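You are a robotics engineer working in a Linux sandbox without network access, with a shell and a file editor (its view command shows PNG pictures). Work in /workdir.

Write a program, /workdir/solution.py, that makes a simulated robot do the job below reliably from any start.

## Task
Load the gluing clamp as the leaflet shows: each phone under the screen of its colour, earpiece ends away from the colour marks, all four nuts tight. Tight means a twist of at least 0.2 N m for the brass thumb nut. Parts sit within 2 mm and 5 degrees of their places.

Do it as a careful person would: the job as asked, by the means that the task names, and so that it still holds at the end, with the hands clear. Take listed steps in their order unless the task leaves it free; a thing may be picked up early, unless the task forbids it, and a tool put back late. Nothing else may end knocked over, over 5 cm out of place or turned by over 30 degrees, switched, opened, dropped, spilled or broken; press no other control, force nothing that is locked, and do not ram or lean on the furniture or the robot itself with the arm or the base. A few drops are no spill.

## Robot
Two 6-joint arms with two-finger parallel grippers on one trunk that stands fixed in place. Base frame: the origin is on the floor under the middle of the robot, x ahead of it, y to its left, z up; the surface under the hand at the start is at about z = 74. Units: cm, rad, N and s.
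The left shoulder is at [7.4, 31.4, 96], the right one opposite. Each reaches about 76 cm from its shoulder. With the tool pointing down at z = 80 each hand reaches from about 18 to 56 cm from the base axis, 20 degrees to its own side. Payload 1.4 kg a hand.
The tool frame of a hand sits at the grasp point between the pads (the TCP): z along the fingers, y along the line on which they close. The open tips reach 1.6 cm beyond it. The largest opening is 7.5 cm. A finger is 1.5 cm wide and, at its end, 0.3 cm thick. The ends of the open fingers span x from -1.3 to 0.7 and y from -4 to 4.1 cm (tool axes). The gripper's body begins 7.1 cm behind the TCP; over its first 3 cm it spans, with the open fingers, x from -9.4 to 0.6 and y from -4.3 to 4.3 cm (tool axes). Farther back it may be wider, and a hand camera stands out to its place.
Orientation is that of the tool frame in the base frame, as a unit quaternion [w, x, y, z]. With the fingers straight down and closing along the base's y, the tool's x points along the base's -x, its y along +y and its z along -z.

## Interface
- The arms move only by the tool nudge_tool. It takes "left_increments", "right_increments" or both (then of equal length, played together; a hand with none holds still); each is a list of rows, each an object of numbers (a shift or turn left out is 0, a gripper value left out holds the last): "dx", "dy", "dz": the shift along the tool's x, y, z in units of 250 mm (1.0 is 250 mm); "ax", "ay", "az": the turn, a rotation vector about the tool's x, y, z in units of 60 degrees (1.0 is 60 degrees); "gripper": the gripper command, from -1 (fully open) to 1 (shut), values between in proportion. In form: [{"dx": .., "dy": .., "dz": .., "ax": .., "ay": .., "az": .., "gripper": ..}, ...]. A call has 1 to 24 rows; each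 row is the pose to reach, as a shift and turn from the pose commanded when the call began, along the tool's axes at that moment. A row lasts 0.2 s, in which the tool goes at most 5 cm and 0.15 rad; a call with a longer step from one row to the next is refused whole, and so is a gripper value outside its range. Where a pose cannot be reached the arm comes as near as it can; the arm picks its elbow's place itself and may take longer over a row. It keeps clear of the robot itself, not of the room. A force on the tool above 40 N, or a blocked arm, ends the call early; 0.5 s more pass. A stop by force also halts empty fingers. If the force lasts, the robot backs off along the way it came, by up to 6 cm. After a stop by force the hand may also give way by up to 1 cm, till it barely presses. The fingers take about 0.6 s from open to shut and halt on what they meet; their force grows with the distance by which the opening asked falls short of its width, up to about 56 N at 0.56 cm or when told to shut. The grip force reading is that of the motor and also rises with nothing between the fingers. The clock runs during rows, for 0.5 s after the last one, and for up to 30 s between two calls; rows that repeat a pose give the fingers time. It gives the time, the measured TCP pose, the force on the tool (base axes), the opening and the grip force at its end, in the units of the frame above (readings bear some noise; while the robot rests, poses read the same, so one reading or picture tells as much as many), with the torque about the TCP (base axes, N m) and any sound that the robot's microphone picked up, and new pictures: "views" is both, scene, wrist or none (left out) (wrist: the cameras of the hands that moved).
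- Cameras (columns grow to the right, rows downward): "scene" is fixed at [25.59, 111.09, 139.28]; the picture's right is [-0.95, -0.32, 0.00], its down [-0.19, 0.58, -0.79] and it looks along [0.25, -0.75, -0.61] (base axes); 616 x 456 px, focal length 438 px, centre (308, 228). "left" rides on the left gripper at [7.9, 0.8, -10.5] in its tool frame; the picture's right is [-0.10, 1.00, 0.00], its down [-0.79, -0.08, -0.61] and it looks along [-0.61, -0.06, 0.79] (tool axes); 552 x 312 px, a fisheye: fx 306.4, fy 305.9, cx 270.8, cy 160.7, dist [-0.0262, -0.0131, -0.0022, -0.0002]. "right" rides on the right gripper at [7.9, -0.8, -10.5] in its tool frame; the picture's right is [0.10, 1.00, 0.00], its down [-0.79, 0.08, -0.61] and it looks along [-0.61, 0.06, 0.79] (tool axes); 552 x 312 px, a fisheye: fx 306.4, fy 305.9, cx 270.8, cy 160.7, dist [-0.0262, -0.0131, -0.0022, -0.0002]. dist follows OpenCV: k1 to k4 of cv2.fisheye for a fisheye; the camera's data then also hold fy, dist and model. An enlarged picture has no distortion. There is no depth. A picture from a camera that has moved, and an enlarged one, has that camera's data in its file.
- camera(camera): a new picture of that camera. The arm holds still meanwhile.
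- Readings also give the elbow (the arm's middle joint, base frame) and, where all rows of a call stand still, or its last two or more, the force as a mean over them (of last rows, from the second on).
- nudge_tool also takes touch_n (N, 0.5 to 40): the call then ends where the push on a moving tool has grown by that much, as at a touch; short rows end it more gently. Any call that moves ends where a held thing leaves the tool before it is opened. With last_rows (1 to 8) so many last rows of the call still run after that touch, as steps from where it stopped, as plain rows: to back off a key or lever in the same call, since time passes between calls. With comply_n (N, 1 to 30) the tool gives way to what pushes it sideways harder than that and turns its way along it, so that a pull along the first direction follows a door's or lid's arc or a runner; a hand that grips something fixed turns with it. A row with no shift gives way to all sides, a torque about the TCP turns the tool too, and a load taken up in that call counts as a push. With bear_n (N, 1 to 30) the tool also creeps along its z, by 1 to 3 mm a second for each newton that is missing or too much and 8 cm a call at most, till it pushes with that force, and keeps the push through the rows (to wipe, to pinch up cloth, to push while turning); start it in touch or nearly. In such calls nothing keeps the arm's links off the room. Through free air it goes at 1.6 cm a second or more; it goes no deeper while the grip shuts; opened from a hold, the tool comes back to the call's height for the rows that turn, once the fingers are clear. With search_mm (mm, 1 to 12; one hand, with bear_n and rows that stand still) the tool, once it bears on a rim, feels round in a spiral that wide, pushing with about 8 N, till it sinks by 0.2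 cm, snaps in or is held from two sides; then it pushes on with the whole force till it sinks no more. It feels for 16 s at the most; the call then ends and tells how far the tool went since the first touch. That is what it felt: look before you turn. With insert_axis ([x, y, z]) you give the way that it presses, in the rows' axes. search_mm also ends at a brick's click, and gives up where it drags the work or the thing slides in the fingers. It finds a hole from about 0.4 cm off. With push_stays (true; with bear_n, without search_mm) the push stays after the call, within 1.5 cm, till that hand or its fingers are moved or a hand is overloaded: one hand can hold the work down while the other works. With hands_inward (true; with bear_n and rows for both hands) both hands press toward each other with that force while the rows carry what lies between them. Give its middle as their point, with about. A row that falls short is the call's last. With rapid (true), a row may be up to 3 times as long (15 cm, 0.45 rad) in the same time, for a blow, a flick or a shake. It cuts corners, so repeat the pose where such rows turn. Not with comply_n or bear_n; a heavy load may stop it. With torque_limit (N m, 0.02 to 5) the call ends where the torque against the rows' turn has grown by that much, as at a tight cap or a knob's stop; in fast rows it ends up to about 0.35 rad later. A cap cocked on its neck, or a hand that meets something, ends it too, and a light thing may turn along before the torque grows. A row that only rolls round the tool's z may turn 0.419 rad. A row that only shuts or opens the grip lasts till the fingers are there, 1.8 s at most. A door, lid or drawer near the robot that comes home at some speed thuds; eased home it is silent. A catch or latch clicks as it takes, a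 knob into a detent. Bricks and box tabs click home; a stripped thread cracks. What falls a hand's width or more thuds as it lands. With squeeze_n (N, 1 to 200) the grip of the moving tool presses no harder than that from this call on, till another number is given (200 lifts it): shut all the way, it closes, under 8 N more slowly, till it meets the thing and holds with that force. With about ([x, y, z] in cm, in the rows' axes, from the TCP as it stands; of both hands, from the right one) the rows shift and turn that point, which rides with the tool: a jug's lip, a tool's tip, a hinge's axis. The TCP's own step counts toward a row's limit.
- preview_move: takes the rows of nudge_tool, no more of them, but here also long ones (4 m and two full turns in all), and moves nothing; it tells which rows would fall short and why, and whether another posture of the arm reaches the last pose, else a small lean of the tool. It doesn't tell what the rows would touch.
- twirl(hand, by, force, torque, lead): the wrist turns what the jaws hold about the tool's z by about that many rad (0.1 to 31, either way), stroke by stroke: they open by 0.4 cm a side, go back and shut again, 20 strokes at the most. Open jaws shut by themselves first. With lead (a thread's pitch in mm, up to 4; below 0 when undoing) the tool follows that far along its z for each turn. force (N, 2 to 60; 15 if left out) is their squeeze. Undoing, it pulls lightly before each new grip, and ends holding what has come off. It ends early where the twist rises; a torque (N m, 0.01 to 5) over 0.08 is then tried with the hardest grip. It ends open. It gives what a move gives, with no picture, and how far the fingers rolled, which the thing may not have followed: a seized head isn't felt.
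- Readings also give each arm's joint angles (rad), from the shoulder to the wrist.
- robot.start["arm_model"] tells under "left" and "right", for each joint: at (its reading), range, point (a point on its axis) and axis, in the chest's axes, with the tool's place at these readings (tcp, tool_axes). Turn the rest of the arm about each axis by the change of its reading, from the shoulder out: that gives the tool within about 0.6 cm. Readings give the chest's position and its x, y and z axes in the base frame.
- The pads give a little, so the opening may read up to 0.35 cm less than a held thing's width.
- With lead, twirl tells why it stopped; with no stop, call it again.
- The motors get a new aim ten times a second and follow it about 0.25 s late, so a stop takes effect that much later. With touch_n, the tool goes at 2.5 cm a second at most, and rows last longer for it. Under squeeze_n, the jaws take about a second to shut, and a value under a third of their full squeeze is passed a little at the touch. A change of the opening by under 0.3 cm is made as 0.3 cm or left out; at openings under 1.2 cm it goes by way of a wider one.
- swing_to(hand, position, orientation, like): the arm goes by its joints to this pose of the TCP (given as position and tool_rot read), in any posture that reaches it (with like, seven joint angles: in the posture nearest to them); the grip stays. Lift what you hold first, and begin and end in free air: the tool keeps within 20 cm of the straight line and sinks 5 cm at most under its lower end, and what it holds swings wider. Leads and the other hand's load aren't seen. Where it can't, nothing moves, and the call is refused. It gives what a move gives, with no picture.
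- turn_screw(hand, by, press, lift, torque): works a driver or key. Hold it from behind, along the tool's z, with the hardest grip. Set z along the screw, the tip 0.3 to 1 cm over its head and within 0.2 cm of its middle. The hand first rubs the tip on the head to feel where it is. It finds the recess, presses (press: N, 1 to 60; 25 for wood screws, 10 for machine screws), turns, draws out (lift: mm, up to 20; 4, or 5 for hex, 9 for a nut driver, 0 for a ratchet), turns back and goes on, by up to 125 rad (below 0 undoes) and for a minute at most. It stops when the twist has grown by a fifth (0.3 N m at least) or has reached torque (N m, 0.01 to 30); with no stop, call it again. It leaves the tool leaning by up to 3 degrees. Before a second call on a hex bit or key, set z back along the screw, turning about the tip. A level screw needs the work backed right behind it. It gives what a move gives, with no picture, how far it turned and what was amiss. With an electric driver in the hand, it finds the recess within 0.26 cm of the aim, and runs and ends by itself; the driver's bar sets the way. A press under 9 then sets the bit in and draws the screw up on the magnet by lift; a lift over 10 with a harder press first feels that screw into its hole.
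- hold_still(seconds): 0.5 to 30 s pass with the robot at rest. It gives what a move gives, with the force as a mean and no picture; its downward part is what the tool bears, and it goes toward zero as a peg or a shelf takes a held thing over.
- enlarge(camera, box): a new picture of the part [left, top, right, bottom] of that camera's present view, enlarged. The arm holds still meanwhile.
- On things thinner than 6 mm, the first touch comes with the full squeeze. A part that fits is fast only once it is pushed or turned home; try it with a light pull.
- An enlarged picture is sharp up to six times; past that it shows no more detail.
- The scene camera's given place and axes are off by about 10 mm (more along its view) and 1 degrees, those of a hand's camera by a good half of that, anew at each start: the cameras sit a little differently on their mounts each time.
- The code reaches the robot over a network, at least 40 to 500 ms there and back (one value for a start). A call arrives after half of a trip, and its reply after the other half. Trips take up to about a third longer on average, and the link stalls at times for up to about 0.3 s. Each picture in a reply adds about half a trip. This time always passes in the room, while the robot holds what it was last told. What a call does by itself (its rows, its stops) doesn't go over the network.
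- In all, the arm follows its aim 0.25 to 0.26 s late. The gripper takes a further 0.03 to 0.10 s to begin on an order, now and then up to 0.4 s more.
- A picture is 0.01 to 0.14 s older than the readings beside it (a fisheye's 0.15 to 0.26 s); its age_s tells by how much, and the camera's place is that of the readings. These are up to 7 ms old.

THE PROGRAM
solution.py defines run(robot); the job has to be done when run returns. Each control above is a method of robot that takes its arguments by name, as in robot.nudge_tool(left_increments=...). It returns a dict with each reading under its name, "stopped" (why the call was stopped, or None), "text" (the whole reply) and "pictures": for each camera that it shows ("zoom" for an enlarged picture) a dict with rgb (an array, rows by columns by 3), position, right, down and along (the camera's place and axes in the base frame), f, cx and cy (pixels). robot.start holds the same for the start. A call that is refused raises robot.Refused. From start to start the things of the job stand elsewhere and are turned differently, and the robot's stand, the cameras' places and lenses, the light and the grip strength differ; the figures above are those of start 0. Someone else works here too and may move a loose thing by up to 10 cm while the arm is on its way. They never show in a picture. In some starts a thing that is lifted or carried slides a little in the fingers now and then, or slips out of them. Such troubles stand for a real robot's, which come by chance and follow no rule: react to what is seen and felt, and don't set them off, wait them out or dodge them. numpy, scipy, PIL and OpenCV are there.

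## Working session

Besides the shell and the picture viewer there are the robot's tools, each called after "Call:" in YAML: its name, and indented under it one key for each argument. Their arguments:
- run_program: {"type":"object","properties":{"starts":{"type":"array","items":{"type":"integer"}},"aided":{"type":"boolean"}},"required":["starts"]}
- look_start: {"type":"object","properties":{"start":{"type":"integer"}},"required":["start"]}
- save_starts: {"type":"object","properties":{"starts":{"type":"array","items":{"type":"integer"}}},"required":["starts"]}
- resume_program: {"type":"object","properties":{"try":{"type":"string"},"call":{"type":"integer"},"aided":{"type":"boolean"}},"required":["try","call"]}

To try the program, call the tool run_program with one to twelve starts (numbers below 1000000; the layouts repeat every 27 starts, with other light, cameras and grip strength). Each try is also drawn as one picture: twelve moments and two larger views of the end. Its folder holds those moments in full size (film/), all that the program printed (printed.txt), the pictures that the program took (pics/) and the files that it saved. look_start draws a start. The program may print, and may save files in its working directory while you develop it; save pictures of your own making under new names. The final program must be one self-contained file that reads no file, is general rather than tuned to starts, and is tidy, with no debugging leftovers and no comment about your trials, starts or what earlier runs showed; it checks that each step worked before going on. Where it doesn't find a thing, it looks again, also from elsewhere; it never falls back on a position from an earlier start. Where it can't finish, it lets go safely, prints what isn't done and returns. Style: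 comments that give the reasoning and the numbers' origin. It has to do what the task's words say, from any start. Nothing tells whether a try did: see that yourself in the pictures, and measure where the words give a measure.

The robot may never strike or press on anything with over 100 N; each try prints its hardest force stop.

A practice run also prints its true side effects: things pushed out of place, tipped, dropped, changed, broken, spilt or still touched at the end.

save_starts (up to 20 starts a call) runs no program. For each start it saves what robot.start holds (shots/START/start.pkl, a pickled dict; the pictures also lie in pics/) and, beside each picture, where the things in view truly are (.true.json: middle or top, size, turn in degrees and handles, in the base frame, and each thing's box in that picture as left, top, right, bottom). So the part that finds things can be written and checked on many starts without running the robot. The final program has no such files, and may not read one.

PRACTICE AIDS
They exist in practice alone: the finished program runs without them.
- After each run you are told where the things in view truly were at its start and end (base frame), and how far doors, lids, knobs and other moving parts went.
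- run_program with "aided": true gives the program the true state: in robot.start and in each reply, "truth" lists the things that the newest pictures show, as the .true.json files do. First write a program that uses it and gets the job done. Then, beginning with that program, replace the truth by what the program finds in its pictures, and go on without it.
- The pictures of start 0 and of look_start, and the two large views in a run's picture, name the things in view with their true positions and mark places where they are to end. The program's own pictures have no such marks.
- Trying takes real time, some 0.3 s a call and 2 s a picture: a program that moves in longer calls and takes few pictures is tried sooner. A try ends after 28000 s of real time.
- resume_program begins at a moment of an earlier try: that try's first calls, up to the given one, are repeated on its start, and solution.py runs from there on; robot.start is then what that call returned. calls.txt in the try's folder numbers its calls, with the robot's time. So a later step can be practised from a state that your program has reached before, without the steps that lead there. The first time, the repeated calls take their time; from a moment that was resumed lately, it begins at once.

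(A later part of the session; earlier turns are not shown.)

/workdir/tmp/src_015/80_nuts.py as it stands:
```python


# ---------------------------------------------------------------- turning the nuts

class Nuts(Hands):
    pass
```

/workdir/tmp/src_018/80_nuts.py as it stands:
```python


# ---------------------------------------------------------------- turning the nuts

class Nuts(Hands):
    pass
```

```bash
cd /workdir; cat src/50_arm.py
```

```text
class Trouble(Exception):
    """A step did not work out."""


class Short(Trouble):
    """The arm did not quite get to a row's pose."""


def tool_axes(yaw, tilt=0.0, lean=0.0):
    """Fingers down, the camera looking along `yaw`; `tilt` swings the tips that way, `lean` to its left."""
    return turn(z=yaw) @ turn(y=-tilt) @ turn(x=lean) @ turn(y=np.pi)


class Arm:
    """Commands an arm in joint space, since its friction and its errors are those of the joints."""

    # Measured friction, in degrees of command: a joint rests within BAND of BIAS, trails by that much
    # as it slides, and begins to move under a pulse of one row of KICK. All are corrected in use.
    BIAS = np.array([0, -0.2, -0.5, 0, 0, 0]) * DEG
    BAND = np.array([0.4, 1.55, 1.1, 0.7, 0.7, 0.8]) * DEG
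    KICK = np.array([1.2, 3.2, 1.6, 1.2, 1.25, 1.3]) * DEG
    # The joints' turns in a hop: they raise the tool by 2.5 cm, and cancel each other sideways.
    HOP = np.array([1.2, -2.0, -2.0, 2.6, 2.6, 2.4]) * DEG
    SHOULDER = np.eye(6)[1]
    STIFFNESS = np.repeat((8000, 600), 3)  # N cm a rad, from the forces read as the command leads a blocked arm

    def __init__(self, robot, side):
        self.robot, self.side, self.chain = robot, side, Chain(robot.start, side)
        self.bias, self.band, self.kick = self.BIAS, self.BAND, np.array([self.KICK] * 2)
        self.errors, self.aim, self.mat = np.zeros(15), None, None
        self.take(robot.start)
        # The mount as the robot takes it to be, and as measured against the fingers.
        self.mount = self.given_mount = inv(self.T) @ camera_pose(robot.start['pictures'][side])

    def take(self, reply):
        """The readings of the angles are good to 0.0006 rad; those of the position, to 0.01 cm, refine them."""
        self.reply, self.opening = reply, reply[self.side + '_opening']
        q, (w, x, y, z) = self.chain.angles(reply[self.side + '_joint angles']), reply[self.side + '_tool_rot']
        read = pose(reply[self.side + '_position'], Rotation.from_quat((x, y, z, w)).as_matrix())
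        weights = np.repeat((0.0006 / 0.01, 1), 3)
        J, miss = self.chain.jacobian(q) * weights[:, None], gap(self.chain.forward(q), read) * weights
        self.q = q + np.linalg.solve(J.T @ J + np.eye(6), J.T @ miss)

    # The readings' errors: an offset at each joint, sag at the three pitch joints that grows with
    # the hand's distance from them, and a small turn and shift of the hand.
    def bend(self, q, errors):
        out = self.chain.pivots(q).imag
        return errors[:6] + np.r_[0, errors[6:9] * (out[3] - out[:3]) / 30, 0, 0]

    def true(self, q, errors=None):
        errors = self.errors if errors is None else errors
        return self.chain.forward(q + self.bend(q, errors)) @ pose(errors[12:], rot(errors[9:12]))

    def solve(self, T):
        q = self.chain.inverse(T @ inv(pose(self.errors[12:], rot(self.errors[9:12]))))
        return q - self.bend(q - self.errors[:6], self.errors)

    @property
    def T(self):
        return self.true(self.q)

    def slack(self, q, bend=0.3):
        """How far the joints are from their ends, less room to command past the friction, in rad.

        The elbow keeps a bend; 0.3 rad of it costs only 0.6 cm of reach.
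        """
        straight = -np.angle(self.chain.links[1] / self.chain.links[0])
        return min((q - self.chain.low).min() - 0.04, (self.chain.high - q).min() - 0.04, q[2] - straight - bend)

    def headroom(self, T, opening=7.5):
        """How far the hand is from where the robot's own body stops it or blocks its view.

        As preview_move shows, balls on the fingers, camera and wrist keep off the trunk's beam and the arm's column.
        """
        read = self.chain.forward(self.solve(T))
        fingers = [(x, side * (opening / 2 + y), z, radius) for side in (-1, 1)
                   for x, y, z, radius in ((-7.5, 0.45, -5.4, 3.8), (-1, 0.95, -3.2, 3.3))]
        balls = np.array([(8.2, 0, -11.7, 3.6), (*-self.chain.hand, 5.8)] + fingers)
        centres, tip = apply(read, balls[:, :3]), apply(read, TIP)
        beam = norm(np.maximum(np.abs(centres) - (14.8, 42, 83.9), 0))
        column = norm((centres - self.chain.base)[:, :2]) - 7
        # Where the line of sight to the fingertips passes the beam's top.
        x, y, _ = tip + (centres[0] - tip) * ramp(85, tip[2], max(centres[0, 2], tip[2] + 0.1))
        return min((np.minimum(beam, column) - balls[:, 3]).min() - 0.6, max(x - 18.5, abs(y) - 46))

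    def reaches(self, T, bend=0.3):
        return self.slack(self.solve(T), bend) > 0 and self.headroom(T) > 0

    def within_reach(self, T, bend=0.3):
        """The pose, shifted toward the arm's base or away from it as far as it has to be."""
        inward = unit((self.chain.base - T[:3, 3]) * (1, 1, 0))
        shifted = (shift(*d * inward) @ T for d in sorted(np.arange(-10, 30, 0.5), key=abs))
        return next((near for near in shifted if self.reaches(near, bend)), T)

    def polar(self, azimuth, radius, z, yaw=0, tilt=0):
        """A pose about the arm's base; angles are in degrees, toward the robot's middle."""
        inward = -np.sign(self.chain.base[1]) * DEG
        return (pose(self.chain.base) @ turn(z=inward * azimuth) @ shift(radius, 0, z)
                @ tool_axes(inward * yaw, tilt * DEG))

    def bearing(self, point):
        x, y = (point - self.chain.base)[:2]
        return np.arctan2(y, x)

    def view(self, point, distance, yaw, tilt=0.0):
        """A pose that shows the point in the free part of the picture, 0.2 rad above the fingertips."""
        return pose(point) @ tool_axes(yaw, tilt) @ pose(-apply(self.mount, distance * unit(np.array([0, -0.2, 1]))))

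    def sync(self):
        """Rows count from the commanded pose, which is unknown after a stop; this sets it anew."""
        T = self.chain.forward(self.q)
        self.aim, (x, y, z, w) = self.q, Rotation.from_matrix(T[:3, :3]).as_quat()
        with suppress(self.robot.Refused):
            self.take(self.robot.swing_to(hand=self.side, position=T[:3, 3].tolist(), orientation=[w, x, y, z]))

    def row(self, aim):
        step = inv(self.chain.forward(self.aim)) @ self.chain.forward(aim)
        values = np.r_[step[:3, 3] / 25, rotvec(step[:3, :3]) / (60 * DEG)].tolist()
        return dict(zip(('dx', 'dy', 'dz', 'ax', 'ay', 'az'), values))

    def play(self, aims, opening=None, **options):
        """One row for each set of joint angles, or more where a step would be too long."""
        if self.aim is None:
            self.sync()
        steps = [self.aim]
        for aim in np.clip(aims, self.chain.low + 0.005, self.chain.high - 0.005):
            d = gap(self.chain.forward(steps[-1]), self.chain.forward(aim))
            steps += list(np.linspace(steps[-1], aim, int(max(norm(d[:3]) / 4.5, norm(d[3:]) / 0.14)) + 2)[1:])
        jaws = {} if opening is None else {'gripper': float(np.clip(1 - opening / 3.75, -1, 1))}
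        for first in range(1, len(steps), 24):
            part = steps[first:first + 24]
            rows = [{**self.row(aim), **jaws} for aim in part]
            try:
                self.take(self.robot.nudge_tool(**{self.side + '_increments': rows}, **options))
            except self.robot.Refused as refusal:
                self.aim = None
                raise Trouble(f'the {self.side} arm refused a move: {refusal}')
            fault = self.reply['stopped'] or [text for key, text in self.reply.items() if 'out of reach' in key]
            self.aim = None if fault else part[-1]
            if fault:
                raise (Trouble if self.reply['stopped'] else Short)(f'the {self.side} arm stopped: {fault}')

    def path(self, a, b, speed):
        """Rows from a to b: the TCP goes straight, eased at both ends, and turns as the joints would."""
        A, B = self.true(a), self.true(b)
        swing = np.abs(b - a)
        n = int(1.5 * max(norm(B[:3, 3] - A[:3, 3]) / speed, norm(swing[[0, 4, 5]]) / 0.14,
                          abs((b - a)[1:4].sum()) / 0.14)) + 2
        rows = []
        for t in (1 - np.cos(np.pi * np.arange(1, n) / n)) / 2:
            T = self.true(a + t * (b - a))
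            q = self.solve(pose(A[:3, 3] + t * (B - A)[:3, 3], T[:3, :3]))
            rows.append(q if self.slack(q) > -0.1 else a + t * (b - a))
        return rows + [b]

    def friction(self, q):
        """The shoulder's grows with its load, and so with the reach; BAND holds at 42 cm."""
        radius = norm((self.chain.forward(q)[:3, 3] - self.chain.base)[:2])
        return self.band * (1, max(radius, 30) / 42, 1, 1, 1, 1)

    def learn(self, miss, sense, gain):
        """Corrects by what turns in these senses fell short. Loads change often, the friction hardly."""
        miss = gain * np.abs(sense) * miss.clip(-0.8 * DEG, 0.8 * DEG)
        self.bias = np.clip(self.bias + miss, self.BIAS - DEG, self.BIAS + DEG)
        self.band = np.clip(self.band + 0.25 * sense * miss, 0.6 * self.BAND, 1.6 * self.BAND)

    @property
    def rest(self):
        """The command under which no joint creeps, and the arm neither presses nor springs when a load goes."""
        return self.q + self.bias

    def lead(self, rows):
        """Adds the friction to each joint in the sense in which it last turned; also gives the last senses."""
        aims, mark, sense = [], self.q, np.zeros(6)
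        for q in rows:
            turned = np.abs(q - mark) > 0.1 * DEG
            sense, mark = np.where(turned, np.sign(q - mark), sense), np.where(turned, q, mark)
            aims.append(q + self.bias + sense * self.friction(q))
        return aims, sense

    def strain(self, q, force):
        """How far the command has to lead the joints for the fingertips to exert the force."""
        lever = self.chain.axes(q) @ TIP
        return self.chain.jacobian(q).T @ np.r_[force, np.cross(lever, force)] / self.STIFFNESS

    def joints_for(self, goal):
        q = self.solve(goal)
        if self.slack(q) < -0.12:
            raise Trouble(f'the {self.side} arm does not reach {goal[:3, 3].round(1)}')
        return q

    def rows_through(self, goals, speed):
        rows = [self.q]
        for goal in goals:
            rows += self.path(rows[-1], self.joints_for(goal), speed)
        return rows[1:]

    def follow(self, rows, **options):
        """Runs through the joint angles and comes to rest."""
        track = np.array([self.q, *rows])
        aims, sense = self.lead(rows)
        self.play(aims + aims[-1:] * 2, **options)
        # Only a joint that ends on a long turn in one sense shows how it trails.
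        self.learn(track[-1] - self.q, sense * (sense * (track[-1] - track[-4:][0]) > 2 * DEG), 0.25)

    def go(self, *goals, speed=4.0, **options):
        """Moves through the poses at up to `speed` cm a row."""
        rows = self.rows_through(goals, speed)
        try:
            self.follow(rows, **options)
        except Short:
            # A row on the way that fell short of the robot's own body does no harm if the goal is reached.
            self.follow(self.rows_through(goals[-1:], speed), **options)
        note('go', self.side, rows[-1], 'miss', (self.q - rows[-1]) / DEG, gap(goals[-1], self.T)[:3])  # dev

    def hop(self, q):
        """Rises, first by the shoulder alone so as to drag nothing, and comes down onto the joint angles.

        Every joint ends on a turn in a known sense, which repeats to about 0.07 cm.
        """
        away, friction = np.sign(self.HOP), self.friction(q)
        # Near the robot's own body, the top of the hop may be cut short.
        with suppress(Short):
            self.play([self.rest - self.SHOULDER * (friction + 2 * DEG)] * 2
                      + [q + self.bias - away * friction + share * (self.HOP + 2 * away * friction)
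                         for share in (1, 1, 1, 0.83, 0.67, 0.5, 0.33, 0.17, 0, 0, 0)])
        self.learn(q - self.q, -away, 0.5)
        note('hop', (self.q - q) / DEG, gap(self.true(q), self.T)[:3], self.bias / DEG, self.band / DEG)  # dev

    def pulse(self, turns):
        """Turns joints by less than their friction: a pulse moves one by about half its excess."""
        before, sense = self.q, np.sign(turns)
        which = (sense > 0).astype(int), range(6)
        self.play([self.rest + sense * self.kick[which] + turns / 0.55, self.rest, self.rest])
        short = sense * (turns - (self.q - before))
        stuck = sense * (self.q - before) < 0.04 * DEG
        self.kick[which] += np.where(stuck & (sense != 0), 0.12 * DEG, np.clip(0.6 * short, -0.15 * DEG, 0.1 * DEG))
        self.kick = self.kick.clip(0.6 * self.KICK, 1.5 * self.KICK)
        note('pulse', turns / DEG, (self.q - before) / DEG)  # dev

    def turns_to(self, held, goal):
        """Turns of the shoulder and the wrist that give a frame on the tool the goal's place and heading."""
        T, joints, turns = self.T @ held, [1, 3, 4, 5], np.zeros(6)
        J = np.array([gap(T, self.true(self.q + d) @ held) for d in 1e-4 * np.eye(6)[joints]]).T / 1e-4
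        turns[joints] = np.linalg.solve(J[[0, 1, 2, 5]], gap(T, goal)[[0, 1, 2, 5]])
        return turns

    def line_up(self, held, goal, height, within):
        """Sets the arm so that the shoulder alone will lower a frame on the tool onto the goal.

        Hops bring it near, and pulses of the wrist `within` so many cm. Tells whether it had to move.
        """
        over, hops, moves = self.joints_for(goal @ inv(held)) - self.shoulder_turn(height), 0, 0
        while moves < 8:
            turns = self.turns_to(held, goal)
            askew = norm(gap(goal, self.true(self.q + turns) @ held)[3:]) > 0.025 or abs(turns[3:]).max() > 2 * DEG
            # The levers, in cm, by which the wrist's joints move the ends of a part.
            turns *= np.abs(turns) * (0, 0, 0, 30, 24, 12) > within
            if hops < 3 and (askew or not -0.45 < (self.T @ held - goal)[2, 3] - height < 0.7):
                hops += 1
                self.hop(over)
            elif turns.any():
                self.pulse(turns.clip(-3 * DEG, 3 * DEG))
            else:
                break
            moves += 1
        return moves > 0

    def shoulder_turn(self, depth):
        return self.SHOULDER * 0.01 * depth / (self.T - self.true(self.q + 0.01 * self.SHOULDER))[2, 3]

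    def lower(self, depth):
        """Sinks by the shoulder alone, a little past the depth: the soft arm then presses with 1 to 3 N."""
        # From rest, the shoulder needs 0.8 degrees more than its friction to set off.
        push = self.SHOULDER * (np.maximum(self.shoulder_turn(depth) + 0.3 * DEG, 0.9 * DEG) + self.friction(self.q))
        before = self.T  # dev
        self.play(self.rest + np.outer((0.5, 0.7, 0.85, 1, 1, 1), push))
        note('lower', depth, push[1] / DEG, gap(before, self.T), self.reply[self.side + '_ft_force'])  # dev

    def lower_further(self, depth):
        """While its command still leads, the shoulder follows in steps as small as 0.3 degrees."""
        self.play([self.aim + self.shoulder_turn(depth)] * 2)

    def wiggle(self, size):
        """Works the tool that many cm to and fro in a star, under the standing push, so that a hole finds its stud.

        The swivel and the wrist's pitch do it, on levers of about 48 and 22 cm: they have little friction.
        """
        middle, joints, aims = self.aim, np.eye(6)[[0, 3]], []
        for way, share in (((1, 0), 1), ((0, 1), 1), ((1, 1), 0.8), ((1, -1), 0.8), ((1, 1), 0.2)):
            swing = way * (self.band[[0, 3]] + share * size / np.array([48, 22])) @ joints
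            aims += [middle + swing] * 2 + [middle - swing] * 2
        before = self.T  # dev
        # At full stretch a swing may fall short.
        with suppress(Short):
            self.play(aims + [middle] * 2)
        note('wiggle', size, gap(before, self.T) * [1, 1, 1, 57, 57, 57])  # dev

    def drag(self, way):
        """Pulls a heavy thing along. The arm is soft, so each joint is commanded ahead by all that it has lagged."""
        start, lead, length = self.T, np.zeros(6), norm(way)
        for _ in range(30):
            done = (self.T - start)[:3, 3] @ unit(way)
            if done > length - 0.25 or np.abs(lead).max() > 0.45:
                break
            q = self.solve(shift(*unit(way) * min(done + 0.8, length)) @ start)
            with suppress(Short):
                self.play([q + self.bias + lead] * 3)
            lead += 0.9 * (q - self.q)
            note('drag', done, lead / DEG, gap(start, self.T) * [1, 1, 1, 57, 57, 57], self.reply[self.side + '_ft_force'])  # dev
        with suppress(Short):
            self.play([self.rest + share * lead for share in (0.6, 0.3, 0, 0)])

    def relax(self):
        self.play([self.rest])

    def grip(self, opening, squeeze=200):
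        # An arm that is held back by what it grips counts as falling short.
        with suppress(Short):
            self.play([self.rest if self.aim is None else self.aim], opening, squeeze_n=squeeze)

    def look(self, box=None):
        if box is None:
            reply, name = self.robot.camera(camera=self.side), self.side
        else:
            reply, name = self.robot.enlarge(camera=self.side, box=[int(v) for v in box]), 'zoom'
        picture = Picture(reply['pictures'][name])
        picture.arm, picture.q, picture.opening = self, self.q, self.opening
        picture.n = LOG and LOG.n  # dev
        return self.locate(picture)

    def settle_in(self, pictures):
        """Takes the white balance from the mat, and the camera's place from the fingers in its view."""
        self.mat, fingers = mat_colour(pictures), make_fingers(self.opening)
        for picture in pictures:
            picture.T, picture.hand = self.given_mount, []
        # The camera's given place is off by about 0.6 cm along each axis; the search covers four times that.
        trust, shifts = (0.5, 0.5, 0.008, 0.008), prism(grid(-2.2, 2.2, -2.2, 2.2, 0.55), -0.9, 0.9)
        found = max((fit(pictures, fingers, pose(p), 0.4, trust) for p in shifts), key=lambda s: s.share)
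        found = max((found, fit(pictures, fingers, pose(found.T[:3, 3]), 0.2, trust)), key=lambda s: s.share)
        note('fingers', self.side, found.share, gap(np.eye(4), found.T))  # dev
        if found.share > 0.5:
            self.mount = inv(found.T) @ self.given_mount

    def locate(self, picture):
        """Gives a picture its camera's pose by the errors as now known."""
        T = self.true(picture.q)
        picture.T, picture.mat = T @ self.mount, self.mat
        picture.hand = [(body, T) for body in finger_bodies(picture.opening)]
        return picture
```

```bash
cd /workdir; cat src/60_bench.py
```

```text
# ---------------------------------------------------------------- the bench

# Spreads of a guess, as `fit` takes them.
LOOSE = (2.0, 2.0, 0.08, 0.1)  # at an unknown height
LYING = (1.0, 0.3, 0.03, 0.1)  # on the mat, or where it was last seen
LEVEL = (0.5, 0.01, 0.002, 0.05)  # flat on a known support
VIEW_BEND = 0.45  # with less of a bend at the elbow, the readings of the hand's pitch are off by degrees


class Thing:
    def __init__(self, shape, T):
        self.shape, self.T = shape, T
        self.seat = None  # its pose in the bed's frame, once it is in place
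        self.held = None  # its pose in the tool frame, while a hand has it
        self.followed = False  # whether it has had a look of its own
        self.doubts = 0  # how often it has been checked and found out of place
        self.turned = 0.0  # how far it has been screwed on, in rad

    def covers(self, points, margin=0.0):
        return (np.abs(apply(inv(self.T), points)[..., :2]) < self.shape.half + margin).all(-1)

    def overlaps(self, other):
        return self.covers(other.T[:3, 3], 0.5) or other.covers(self.T[:3, 3], 0.5)


class LoadedBed:
    """The bed and the parts in place on it, to be fitted as one shape."""

    half, patches = BED.half, BED.patches

    def __init__(self, things):
        self.parts = [(t.shape, t.seat) for t in things if t.seat is not None]
        self.outlined = [(BED, np.eye(4))]
        # The bed's own edges are the most exact, but the platens and the bars leave too few of them in view.
        if sum(shape is PLATEN for shape, _ in self.parts) == COUNT[PLATEN]:
            self.outlined += [(shape, seat) for shape, seat in self.parts if shape in (PLATEN, BAR)]

    def edge_points(self, eye, step, blur):
        found = []
        for shape, T in self.outlined:
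            points, along, out, tint = shape.edge_points(apply(inv(T), eye), step, blur)
            points, keep = apply(T, points), np.ones(len(points), bool)
            for other, seat in self.parts:
                if seat is not T:
                    back = inv(seat)
                    keep[keep] = ~other.solids[0].hides(apply(back, eye), apply(back, points[keep]), 0.06, 0.99)
            found.append((points[keep], along[keep] @ T[:3, :3].T, out[keep] @ T[:3, :3].T, tint[keep]))
        return map(np.concatenate, zip(*found))


class Obstacles:
    """What a hand could run into: things, and points on them and on whatever else stands about."""

    def __init__(self, things, others, level):
        self.things, self.level = things, level
        self.points = np.vstack([apply(t.T, t.shape.skin) for t in things] + others)

    def room(self, T, opening):
        """The least distance of the hand from them, but for those that the fingertips may stand on."""
        near, tips = self.points[norm(self.points[:, :2] - T[:2, 3]) < 20], apply(T, fingertips(opening))
        points, above = apply(inv(T), near), near[:, 2] > apply(T, TIP)[2] + 0.3
        fingers = min(body.clearance(points[above]).min(initial=9) for body in finger_bodies(opening))
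        # A fingertip is thin enough to pass between the points of a face.
        if fingers < 0.75 and any((t.covers(tips, -0.15) & (apply(inv(t.T), tips)[:, 2] < -0.45)).any()
                                  for t in self.things):
            return -1
        lowest = min(apply(T, body.vertices)[:, 2].min() for body in (CAMERA_BODY, finger_bodies(opening)[-1]))
        return min(fingers, CAMERA_BODY.clearance(points).min(initial=9), lowest - self.level - 0.4)


def like(shape, T, other):
    """Of the poses in which a shape looks the same as at T, the one with the nearest heading to the other."""
    angle = heading(inv(T) @ other)
    return T @ turn(z=angle - wrap(angle, shape.period) if shape.period else angle)


def from_afar(shape):
    """A shape with the symmetry that this one seems to have: a screen's ends are much alike."""
    return PLATEN if shape.kind == 'screen' else shape


class Bench:
    """Knows where the things are, in one world frame to which both arms are calibrated."""

    # Views over each arm's half of the table, as `Arm.polar` takes them, and others for a second look.
    SWEEP = [(-40, 24, 94, 25, -8), (-40, 39, 93, 20, 0), (0, 38, 92, -15, 0),
             (0, 22, 94, 0, -8), (40, 27, 94, -25, -8), (35, 40, 92, -25, 0)]
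    SECOND_SWEEP = [(-55, 34, 95, 0, 0), (-45, 44, 90, 10, 10), (-25, 45, 90, 0, 10), (-20, 30, 92, -40, -5),
                    (-15, 26, 90, 70, 0), (20, 30, 92, 45, -5), (20, 45, 90, 0, 10), (50, 42, 92, 10, 0)]

    def __init__(self, robot):
        self.robot = robot
        self.left, self.right = self.arms = Arm(robot, 'left'), Arm(robot, 'right')
        self.level = 74.0  # the table's height as the task gives it; the calibration refines it
        self.bed, self.things = None, []
        self.anchor = None  # the bed's pose as the last good view of it had it, made level
        self.stands = []  # those that the screens have been taken off
        self.random = np.random.default_rng(0)

    def park(self, arm):
        rest = arm.polar(-40, 26, self.level + 21)
        if norm(arm.T[:3, 3] - rest[:3, 3]) > 5:
            arm.go(*self.route(arm, rest))

    def travel(self, arm, goal, **options):
        """Takes an empty hand to the goal over everything; the other arm makes way first."""
        self.park(self.arms[arm is self.left])
        arm.go(*self.route(arm, goal), **options)

    def route(self, arm, goal):
        """A nut on a stud's tip reaches 8.3 cm over the table, and the fingertips 1.8 below the TCP."""
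        ends, z = (arm.T, goal), self.level + 11.5
        if norm((goal - arm.T)[:2, 3]) < 2 and norm(gap(*ends)[3:]) < 0.15:
            return [goal]
        return [arm.within_reach(shift(z=z - T[2, 3]) @ T) for T in ends if T[2, 3] < z - 1] + [goal]

    def tour(self, arm, goals):
        pictures = []
        for goal in goals:
            try:
                self.travel(arm, arm.within_reach(goal, VIEW_BEND), opening=7.5)
                pictures.append(arm.look())
            except Trouble as trouble:
                print('A view is left out:', trouble)
        return pictures

    def circle_round(self, arm, point):
        """Views that turn each joint differently, so that their errors can be told apart."""
        return self.tour(arm, [arm.view(point, distance, arm.bearing(point) + yaw * DEG, tilt * DEG)
                               for distance, yaw, tilt in ((23, -55, 0), (27, -20, 25), (21, 0, 0), (23, 55, 0))])

    def detect(self, picture, shapes, fallen=False, trust=LYING):
        """The things of these shapes that the picture shows; of two in one place the likelier counts."""
        x, y, _ = picture.ground((270, 110), self.level)
        found, trust = [], LOOSE if fallen else trust
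        for shape in shapes:
            for height in self.level + shape.top + np.array((-0.5, 1.3, 3.2) if fallen else (0,)):
                for T in picture.candidates(shape, shift(x, y, height), 28, COUNT.get(shape, 1) + 2):
                    seen = picture.sight(shape, T, 0.6, trust)
                    if seen.colour > (0.35 if fallen and shape is NUT else 0.6):
                        seen = self.other_ways(picture, shape, seen, trust, leaning=fallen)
                    if seen.merit > 0.76 and seen.share > 0.55 and seen.cover > 0.55 and seen.count > 20:
                        found.append((Thing(shape, seen.T), seen))
        kept = []
        for thing, seen in sorted(found, key=lambda f: -f[1].merit):
            if thing.shape is BED or not any(other.shape is not BED and thing.overlaps(other) for other, _ in kept):
                kept.append((thing, seen))
        return kept

    @staticmethod
    def other_ways(picture, shape, seen, trust, others=(), leaning=False):
        """The templates tell neither a screen's ends apart, nor how a thing leans."""
        if shape.kind == 'screen' and picture.right_way_round(shape, seen.T, others) < -0.15:
            seen = picture.sight(shape, seen.T @ turn(z=np.pi), 0.4, trust, others)
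        tries = [seen]
        if shape is NUT and seen.share < 0.93:
            middle = seen.T[:3, 3] - (0, 0, 0.3)
            tries += [picture.sight(NUT, pose(middle, rot((*axis, 0))), 0.5, (1.0, 0.3, 0.3, 0.05), others)
                      for axis in np.vstack([circle(0.75, 8), [(0, 0)]])]
            wheels = [picture.sight(NUT, flat(*middle, yaw) @ ON_RIM, 0.6, (1.0, 1.0, 0.08, 0.2), others)
                      for yaw in np.arange(16) * np.pi / 8 if leaning]
            # Of so many guesses, one fits three quarters of its edges to any patch of the yellow floor.
            tries += [wheel for wheel in wheels if wheel.share > 0.8]
        elif leaning and seen.share < 0.8:
            tries += [picture.sight(shape, seen.T @ turn(*axis), 0.6, (1.0, 1.0, 0.2, 0.1), others)
                      for axis in circle(0.25, 4)]
        return max(tries, key=lambda s: s.share - 0.05 * slope(s.T))

    def calibrate(self, sightings):
        """Finds the arms' errors under which all views agree on where each landmark lies flat."""
        shapes = list(dict.fromkeys(shape for _, shape, _ in sightings))
        first = {shape: seen.T for _, shape, seen in sorted(sightings, key=lambda s: s[2].merit)}
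        # What the error model leaves over is about 0.1 cm and 0.003 rad.
        floor = np.diag([0.1] * 3 + [0.003] * 3) ** 2
        terms = [(self.arms.index(p.arm), p.q, shapes.index(shape),
                  inv(p.arm.true(p.q)) @ like(from_afar(shape), seen.T, first[shape]),
                  np.linalg.inv(np.linalg.cholesky(4 * seen.spread + floor))) for p, shape, seen in sightings]
        spreads = np.tile([0.04] * 6 + [0.012] * 3 + [0.008] * 3 + [0.25] * 3, 2)

        def misses(x):
            errors, places = x[:30].reshape(2, 15), x[31:].reshape(-1, 3)
            marks = [flat(u, v, x[30] + shape.top, yaw) for shape, (u, v, yaw) in zip(shapes, places)]
            out = np.array([W @ gap(marks[k], self.arms[i].true(q, errors[i]) @ T) for i, q, k, T, W in terms])
            # A landmark that was mistaken or moved must not pull the rest.
            out /= (1 + (out ** 2).sum(1, keepdims=True) / 12) ** 0.4
            return np.r_[out.ravel(), x[:30] / spreads, (x[30] - 74.0) / 0.3]
        start = np.r_[self.left.errors, self.right.errors, self.level,
                      np.ravel([(*first[shape][:2, 3], heading(first[shape])) for shape in shapes])]
        x = least_squares(misses, start, x_scale='jac', max_nfev=30, ftol=1e-4).x
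        self.left.errors, self.right.errors, self.level = x[:15], x[15:30], x[30]
        note('calibrated', x[30], '\n', x[:12] / DEG, x[12:15], '\n', x[15:27] / DEG, x[27:30], '\n', norm(misses(x)[:-31].reshape(-1, 6)))  # dev
        return {shape: flat(u, v, x[30] + shape.top, yaw) for shape, (u, v, yaw) in zip(shapes, x[31:].reshape(-1, 3))}

    def landmarks(self, pictures):
        """Sightings of the things that there is only one of."""
        shapes = [BED, *PHONE.values(), *SCREEN.values()]
        return [(picture, thing.shape, seen) for picture in pictures
                for thing, seen in self.detect(picture.arm.locate(picture), shapes, trust=LOOSE)
                if seen.share > 0.7 and seen.merit > 0.82]

    def survey(self):
        pictures, sightings = [], []
        for arm in (self.right, self.left):
            taken = self.tour(arm, [arm.polar(*view) for view in self.SWEEP])
            arm.settle_in(taken)
            found = self.landmarks(taken)
            if len(found) < 3 or not any(shape is BED for _, shape, _ in sightings + found) and arm is self.left:
                more = self.tour(arm, [arm.polar(*view) for view in self.SECOND_SWEEP])
                taken, found = taken + more, found + self.landmarks(more)
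            # The left arm loads the bed, so it is calibrated there; the right one at the screens.
            near = [seen.T[:3, 3] for _, shape, seen in found if shape.kind == ('bed', 'screen')[arm is self.right]]
            more = self.circle_round(arm, np.median(near, axis=0)) if near else []
            pictures, sightings = pictures + taken + more, sightings + found + self.landmarks(more)
        if not any(shape is BED for _, shape, _ in sightings):
            raise Trouble('the clamp bed was not found')
        self.anchor = self.calibrate(sightings)[BED]
        self.bed = Thing(BED, self.anchor)
        clues = self.clues(pictures, COUNT)
        self.take_stock(clues)
        for arm in (self.left, self.right):
            if self.missing(COUNT):
                clues += self.clues(self.tour(arm, [arm.polar(*view) for view in self.SECOND_SWEEP]), COUNT)
                self.take_stock(clues)

    def missing(self, shapes):
        """The shapes of which too few are known, and those that they could be taken for."""
        kinds = {shape.kind for shape in shapes if sum(t.shape is shape for t in self.things) < COUNT[shape]}
        return [shape for shape in COUNT if shape.kind in kinds]

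    def mistaken(self, picture, thing, seen):
        """Whether a known part of much the same size explains the picture in this place as well."""
        return any(picture.sight(t.shape, t.T, 0.4, LYING).merit > seen.merit - 0.03 for t in self.things
                   if t.shape.kind != thing.shape.kind and {t.shape, thing.shape}.isdisjoint((BAR, NUT))
                   and t.overlaps(thing))

    def clues(self, pictures, shapes, fallen=False):
        """Sightings of loose things. One that has fallen may lie beside the mat, on another or on the bed."""
        found = []
        for picture in pictures:
            for thing, seen in self.detect(picture.arm.locate(picture), shapes, fallen):
                u, v, _ = apply(inv(self.bed.T), thing.T[:3, 3])
                # Behind the bed stands the leaflet, with drawings of all the parts.
                if (u < 12 or abs(v) > 24) and -0.8 < thing.T[2, 3] - self.level - thing.shape.thick < 7.5:
                    found += [(thing, seen)] * (not self.mistaken(picture, thing, seen))
        return found

    def enter(self, clues):
        """Enters what two sightings agree on, in place of what they contradict; returns what was seen once."""
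        groups = {}
        for thing, seen in sorted(clues, key=lambda c: np.trace(c[1].spread[:3, :3]) / (c[1].merit - 0.7) ** 2):
            same = [t for t in groups if t.shape is thing.shape and norm((t.T - thing.T)[:3, 3]) < 1.3
                    and (t.shape is NUT or abs(wrap(heading(t.T) - heading(thing.T), np.pi)) < 0.3)]
            groups.setdefault((same + [thing])[0], []).append((seen.merit - 0.7) * seen.cover)
        ranked = sorted(groups, key=lambda t: -sum(groups[t]))
        stock = [thing for thing in self.things if thing.seat is not None]

        def fits(thing):
            # A thing may lie on another, but not in it, nor on one of its own kind.
            return sum(t.shape is thing.shape for t in stock) < COUNT[thing.shape] and not any(
                thing.overlaps(t) and (t.shape.kind == thing.shape.kind or abs((t.T - thing.T)[2, 3]) < 0.25)
                for t in stock)
        for thing in [t for t in ranked if len(groups[t]) > 1] + self.things:
            if fits(thing):
                stock.append(thing)
        self.things = stock
        note('stock', *['\n  %s %s %.0f t%.0f n%d v%.2f' % (t.shape.name, t.T[:3, 3], heading(t.T) / DEG, slope(t.T) / DEG, len(groups[t]), sum(groups[t])) + ' -' * (t not in stock) for t in ranked])  # dev
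        return [thing for thing in ranked if fits(thing) and not thing.followed]

    def take_stock(self, clues, fallen=False):
        """Enters the clues; a missing thing that was seen only once gets a look of its own."""
        for _ in range(5):
            leads = self.enter(clues)
            if not leads:
                break
            leads[0].followed = True
            pictures = self.tour(*self.view_of(leads[0].T[:3, 3], 22, self.random.choice((-25, 25))))
            clues += self.clues(pictures, self.missing([leads[0].shape]), fallen)

    def nearer(self, point):
        return min(self.arms, key=lambda arm: norm((point - arm.chain.base)[:2]))

    def view_of(self, point, distance, yaw):
        """The nearer arm, and a view of the point from that many degrees off its bearing."""
        arm = self.nearer(point)
        # Tilting the hand brings the camera nearer to a far point, and tilting it back to a near one.
        tilts = np.arange(0, 0.6, 0.1) * np.sign(norm((point - arm.chain.base)[:2]) - 36)
        views = [arm.view(point, distance, arm.bearing(point) + yaw * DEG, tilt) for tilt in tilts]
        views = [lifted(T, max(0, self.level + 10.5 - T[2, 3])) for T in views]
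        return arm, [next((T for T in views if arm.reaches(T, VIEW_BEND)), views[-1])]

    def search(self, shapes, near=None):
        """Looks for missing things: round the place where one was last, else over the whole table."""
        if near is None:
            # Each time from other places, since glare may whiten a thing from one side.
            tours = [(arm, [arm.polar(*view + self.random.uniform(-1, 1, 5) * (8, 2, 2, 20, 5))])
                     for sweep in (self.SECOND_SWEEP, self.SWEEP) for arm in self.arms for view in sweep]
        else:
            tours = [self.view_of(near, *view) for view in ((27, 0), (29, 50), (29, -50), (21, 20))]
        clues = []
        for tour in tours:
            if self.missing(shapes):
                clues += self.clues(self.tour(*tour), self.missing(shapes), True)
                self.take_stock(clues, True)

    def lose(self, thing):
        """Looks for a thing on whatever lies under its last place, and failing that, round about."""
        points = self.obstacles(thing).points
        under = points[thing.covers(points) & (points[:, 2] < thing.T[2, 3]), 2]
        thing.T = flat(*thing.T[:2, 3], under.max(initial=self.level + 0.4) + thing.shape.thick, heading(thing.T))
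        thing.seat, near, agreed = None, thing.T[:3, 3], 0
        for yaw, radius in ((-20, 6), (20, 1.0)):
            for picture in self.tour(*self.view_of(thing.T[:3, 3], 21, yaw)):
                before, seen = thing.T, self.spot(picture, thing, radius, LOOSE)
                agreed += bool(seen and norm((thing.T - before)[:3, 3]) < radius
                               and not self.mistaken(picture, thing, seen))
        if agreed < 2:
            self.things = [t for t in self.things if t is not thing]
            self.search([thing.shape], near)

    def look_at(self, thing):
        """Refreshes a thing's place; it may have been moved by up to 10 cm."""
        if not any(self.spot(picture, thing, 13) for picture in self.tour(*self.view_of(thing.T[:3, 3], 21, 0))):
            self.lose(thing)
            raise Trouble(f'the {thing.shape.name} was not where it had been seen')

    def over(self, thing):
        """The bodies that may hide some of a thing."""
        return [(t.shape.solids[0], t.T) for t in self.things if (t.T - thing.T)[2, 3] > 0.1]

    def spot(self, picture, thing, radius, trust=LYING):
        """Looks for a thing within the radius of its last place; takes and returns the nearest good match."""
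        shape, others, found = thing.shape, self.over(thing), []
        rivals = [t for t in self.things if t is not thing and t.shape.kind == shape.kind]
        yaws = heading(thing.T) + np.arange(-3, 4) * 0.6 / norm(shape.half) if radius < 5 and shape.period else None
        guesses = [like(from_afar(shape), T, thing.T)
                   for T in picture.candidates(shape, shift(*thing.T[:3, 3]), radius, 3, others, yaws)]
        for T, reach in [(thing.T, 0.15), (thing.T, 0.5)] + [(T, 0.5) for T in guesses]:
            if any(t.covers(T[:3, 3]) and (t.T - T)[2, 3] > -0.25 for t in rivals):
                continue
            seen = picture.sight(shape, T, reach, trust, others)
            seen = self.other_ways(picture, shape, seen, trust, others, trust is LOOSE)
            note('  spot?', shape.name, seen.share, seen.colour, seen.cover, seen.count, gap(thing.T, seen.T))  # dev
            good = seen.merit > 0.66 or seen.share > 0.8 and seen.colour > 0.1
            if norm((seen.T - thing.T)[:3, 3]) < 0.7:
                # Glare or a flat view takes a face's colour, so in the expected place the edges count for more.
                good |= seen.share + seen.colour / 2 > 0.9 or seen.share > (0.7 if shape is NUT else 0.8)
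            if good and seen.share > 0.55 and seen.cover > 0.35 and seen.count > 30:
                found.append(seen)
        seen = max(found, key=lambda s: s.share + s.colour / 2 - 0.01 * norm((s.T - thing.T)[:2, 3]), default=None)
        if seen:
            seen = picture.polish(shape, seen, trust, others)
            shown(picture, shape, seen)  # dev
            note('  spot', shape.name, seen.share, seen.colour, seen.cover, seen.count, gap(thing.T, like(shape, seen.T, thing.T)))  # dev
            thing.T = like(shape, seen.T, thing.T)
        return seen

    def spot_bed(self, picture):
        """Refreshes the bed's pose, and with it those of the things in place on it."""
        shape, others = LoadedBed(self.things), [(t.shape.solids[0], t.T) for t in self.things if t.seat is None]
        trust = (0.5, 0.3, 0.015, 0.03)
        seen = picture.polish(shape, picture.sight(shape, self.bed.T, 0.5, trust, others), trust, others)
        if seen.share < 0.7:
            # A run of poor views may have led the pose astray, so the search starts afresh.
            tries = [self.anchor] + [self.anchor @ shift(u, v) for u, v in circle(0.6, 4)]
            tries += picture.candidates(BED, self.anchor, 12, 2, others, np.arange(-12, 13) * 0.03)
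            # The hand's pitch is the least sure of the readings.
            tries += [picture.T @ turn(x=by) @ inv(picture.T) @ self.anchor for by in (-0.09, -0.045, 0.045, 0.09)]
            seen = max([seen] + [picture.sight(shape, T, 0.5, (1.0, 0.5, 0.02, 0.05), others) for T in tries],
                       key=lambda s: s.share - 0.5 * slope(s.T) - 0.02 * norm((s.T - self.anchor)[:3, 3]))
        note('  bed', seen.share, seen.count, gap(self.bed.T, seen.T), np.sqrt(np.diag(seen.spread))[:3], gap(self.anchor, seen.T))  # dev
        shown(picture, BED, seen)  # dev
        if seen.share < 0.5 or seen.count < (35 if seen.share > 0.75 else 50):
            return False
        self.move_bed(seen.T)
        if seen.share > 0.7 and seen.count > 300:
            self.anchor = flat(*seen.T[:2, 3], self.anchor[2, 3], heading(seen.T))
        return True

    def move_bed(self, T):
        self.bed.T = T
        for thing in self.things:
            if thing.seat is not None:
                thing.T = T @ thing.seat

    def obstacles(self, but=None):
        # The robot itself, with the room that preview_move asks for: the trunk's front edge and the arms' columns.
        robot = [np.c_[np.full(84, 14.5), np.arange(-42, 42), np.full(84, 83.0)]]
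        robot += [arm.chain.base + prism(circle(7), z, z + 2) for arm in self.arms for z in range(84, 104, 4)]
        return Obstacles([t for t in self.things + self.stands + [self.bed] if t is not but], robot, self.level)
```

```bash
cd /workdir; cat src/80_nuts.py
```

```text
# ---------------------------------------------------------------- the studs and the nuts

NUT_DOWN = PHONE['gold'].thick + SCREEN['gold'].thick + PAD.thick + PLATEN.thick + BAR.thick + NUT.thick
RUN_DOWN = 29  # rad; at a pitch of 0.125 cm, 0.58 of the 0.75 cm from a stud's first thread to the bar
TIGHT = 0.35  # N m: the 0.2 asked, and room for the error of a twist reckoned from the motors
AJAR = 4.6  # the opening between strokes: 1 cm to either side of a nut


class Clamp(Hands):
    """Works the nuts. The far ones are out of reach of an upright hand, so a tilted one swings round the stud."""

    def __init__(self, robot):
        super().__init__(robot)
        self.home = None  # where the bed stood before it was pulled

    def stroke(self, nut, widest):
        """The hand's tilt, and its headings over the widest clockwise stroke that it can make round the nut."""
        arm, obstacles, ways = self.left, self.obstacles(nut), []
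        centre = shift(*apply(self.bed.T, (*nut.seat[:2, 3], NUT_DOWN)))
        yaws = arm.bearing(centre[:3, 3]) + np.arange(12, -13, -1) * 0.125
        for tilt in STEEP_TILTS:
            costs = np.array([self.pose_cost(arm, centre @ nut_pinch(1.15, yaw, tilt), AJAR, obstacles)
                              for yaw in yaws])
            for i, j in ((i, j) for i in range(25) for j in range(i + 4, min(i + int(widest / 0.125), 24) + 2)):
                cost = costs[i:j].max() + (tilt / 0.45) ** 2 + abs(i + j - 25) / 50 - 4 * np.log(j - i - 1)
                ways.append((cost, tilt, yaws[i:j]))
        cost, tilt, yaws = min(ways, key=cost_of)
        if cost == np.inf:
            raise Trouble('the hand finds no room to turn a nut')
        note('STROKE', nut.seat[:3, 3], cost, tilt / DEG, (yaws[[0, -1]] - arm.bearing(centre[:3, 3])) / DEG)  # dev
        return tilt, yaws

    @staticmethod
    def grasp(nut, tilt, yaw, lower=0.0):
        """The tips reach past the rim, which is 0.9 cm thick, and stay 0.25 over the bar."""
        return shift(*nut.T[:3, 3]) @ nut_pinch(1.15 + lower, yaw, tilt)

    def spot_nut(self, nut):
        if not (self.spot(self.left.look(CLOSE_UP), nut, 1.5) or self.spot(self.left.look(), nut, 3)):
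            # One that has a turn or two of thread cannot have come off.
            if nut.turned < 10:
                self.withdraw(self.left)
                self.lose(nut)
            raise Trouble('a nut is not made out on its stud')

    def straddle(self, nut, tilt, yaw):
        """Lowers the open fingers round a nut."""
        arm, self.attempt = self.left, self.grasp(nut, tilt, yaw)
        self.travel(arm, arm.within_reach(lifted(self.attempt, 3)), opening=AJAR)
        self.spot_nut(nut)
        arm.go(self.grasp(nut, tilt, yaw), speed=1.0)

    def seize(self, nut, tilt, yaw):
        """Shuts the fingers once a picture shows the nut's rim between the pads."""
        arm = self.left
        for attempt in range(7):
            if attempt:
                arm.hop(arm.joints_for(self.grasp(nut, tilt, yaw)))
            self.spot_nut(nut)
            miss, ease = gap(self.grasp(nut, tilt, yaw), arm.T), 0.03 * attempt
            note('  seize', miss[:3])  # dev
            if norm(miss[:2]) < 0.45 + ease and -0.3 < miss[2] < 0.3 + ease:
                arm.grip(0)
                if self.holds(arm, NUT):
                    return
                arm.grip(AJAR)
        raise Trouble('the fingers miss a nut')

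    def swing(self, nut, tilt, yaws, lower=0.0):
        """Swings the hand round a nut; returns the twist against a clockwise turn, the joints' friction included."""
        arm = self.left
        aims, _ = arm.lead([arm.solve(self.grasp(nut, tilt, yaw, lower)) for yaw in yaws])
        with suppress(Short):
            arm.play(aims + aims[-1:] * 2)
        return arm.reply['left_moment'][2]

    def run_down(self, nut):
        """Screws a nut on to just over the bar: one end pressed alone would lever the other up elevenfold."""
        arm, (tilt, yaws) = self.left, self.stroke(nut, 3.0)
        self.straddle(nut, tilt, yaws[0])
        while True:
            self.seize(nut, tilt, yaws[0])
            # Aimed a little low, the hand sets the threads into each other and follows them.
            twist = self.swing(nut, tilt, yaws[1:], 0.1)
            nut.turned += yaws[0] - yaws[-1]
            note('RUN', nut.turned, twist, nut.T[2, 3] - self.bed.T[2, 3], gap(self.grasp(nut, tilt, yaws[-1]), arm.T)[:3], arm.opening)  # dev
            arm.grip(AJAR)
            if nut.turned > RUN_DOWN - 1 or twist > 0.25:
                return self.withdraw(arm, 3)
            self.swing(nut, tilt, yaws[-2::-1])

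    def draw_up(self, nut):
        """Makes one stroke in short steps. Returns the angle at which the nut is tight, infinite if it is not."""
        arm, (tilt, yaws) = self.left, self.stroke(nut, 2.5)
        self.straddle(nut, tilt, yaws[0])
        # A step with open fingers shows what the joints' own friction adds to the reading.
        friction, yaw, twist = self.swing(nut, tilt, yaws[1:2]), yaws[1], 0.0
        self.seize(nut, tilt, yaw)
        log = []  # dev
        while yaw > yaws[-1] and twist < TIGHT:
            # Once the bar bears, the twist grows by up to 3 N m a rad; only a free nut gets longer steps.
            yaw = max(yaws[-1], yaw - (0.22 if twist < 0.12 and yaws[1] - yaw > 0.25 else 0.11))
            twist = self.swing(nut, tilt, [yaw], 0.05) - np.clip(friction, 0.03, 0.15)
            log.append('%.0f:%.2f' % ((yaws[1] - yaw) / DEG, twist))  # dev
        nut.turned += yaws[1] - yaw
        note('DRAW', nut.seat[:2, 3], nut.turned, friction, *log, gap(self.grasp(nut, tilt, yaw), arm.T)[:3], arm.opening)  # dev
        arm.grip(AJAR)
        self.withdraw(arm, 3)
        return yaws[1] - yaw if twist >= TIGHT else np.inf

    def tighten(self):
        """Draws the nuts up in turn, crosswise. Each eases the others, so in the end all must hold in one round."""
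        nuts = [t for t in self.things if t.shape is NUT]
        nuts.sort(key=lambda t: (t.seat[0, 3] * t.seat[1, 3] > 0, t.seat[0, 3]), reverse=True)
        for nut in nuts:
            if nut.turned < RUN_DOWN - 1:
                self.run_down(nut)
                ckpt(self, 'run down')  # dev
        due = nuts
        for _ in range(25):
            angles = [self.draw_up(nut) for nut in due]
            # The fingers may turn by 0.4 rad before they bear on the knurl.
            if due is nuts and max(angles) < 0.6:
                return
            due = [nut for nut, angle in zip(due, angles) if angle == np.inf] or nuts
        raise Trouble('the nuts do not get tight')

    def pull(self, stud, length):
        """Pinches a stud's tip, given in the bed's frame, and pulls it toward the colour marks."""
        arm, obstacles, way = self.left, self.obstacles(), -length * unit(self.home[:3, 0] * (1, 1, 0))

        def at(hold):
            return shift(*apply(self.bed.T, stud)) @ hold
        holds = [(tilt, nut_pinch(1.25, arm.bearing(apply(self.bed.T, stud)) + aside, tilt))
                 for tilt in STEEP_TILTS for aside in (0, -0.35, 0.35)]
        cost, hold = min((((tilt / 0.6) ** 2 + self.pose_cost(arm, at(hold), AJAR, obstacles), hold)
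                          for tilt, hold in holds), key=cost_of)
        if cost == np.inf:
            raise Trouble('the hand finds no room to pull the bed')
        self.attempt = at(hold)
        self.travel(arm, arm.within_reach(lifted(at(hold), 3)), opening=AJAR)
        for _ in range(2):
            if not (self.spot_bed(arm.look(CLOSE_UP)) or self.spot_bed(arm.look())):
                raise Trouble('the bed is not made out')
            arm.hop(arm.joints_for(at(hold)))
        arm.grip(0)
        note('PULL', stud, length, 180 - slope(hold) / DEG, gap(at(hold), arm.T)[:3], arm.opening)  # dev
        if arm.opening < 0.25:
            raise Trouble('the fingers missed a stud')
        arm.drag(way)
        # The bed turns about the stud at its other end, more or less.
        other = shift(stud[0], -stud[1])
        self.move_bed(self.bed.T @ other @ turn(z=length / (2 * stud[1])) @ inv(other))
        arm.grip(AJAR)
        self.withdraw(arm, 3)

    def draw_bed(self):
        """Walks the bed 3.8 cm nearer, of the 5 allowed, and turns it by 8 degrees toward the arm.

        Pulled at one end, it slides under half the force.
        """
        studs = np.array([(-STUD_U, side * STUD_V, STUD_TOP) for side in (1, -1)])
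        for _ in range(7):
            # It is always measured from the same place, so that the arm's errors drop out.
            view = self.view_of(apply(self.bed.T if self.home is None else self.home, (-4, 0, 2)), 24, 0)
            if not any(map(self.spot_bed, self.tour(*view))):
                raise Trouble('the bed is not made out')
            self.home = self.bed.T if self.home is None else self.home
            lags = (5.7, 1.9) + (apply(inv(self.home) @ self.bed.T, studs) - studs)[:, 0]
            note('LAGS', lags, gap(self.home, self.bed.T) * [1, 1, 1, 57, 57, 57])  # dev
            if lags.mean() < 0.45:
                return
            self.pull(studs[lags.argmax()], min(lags.max() + 0.5, 2 * lags.mean(), 4))
```

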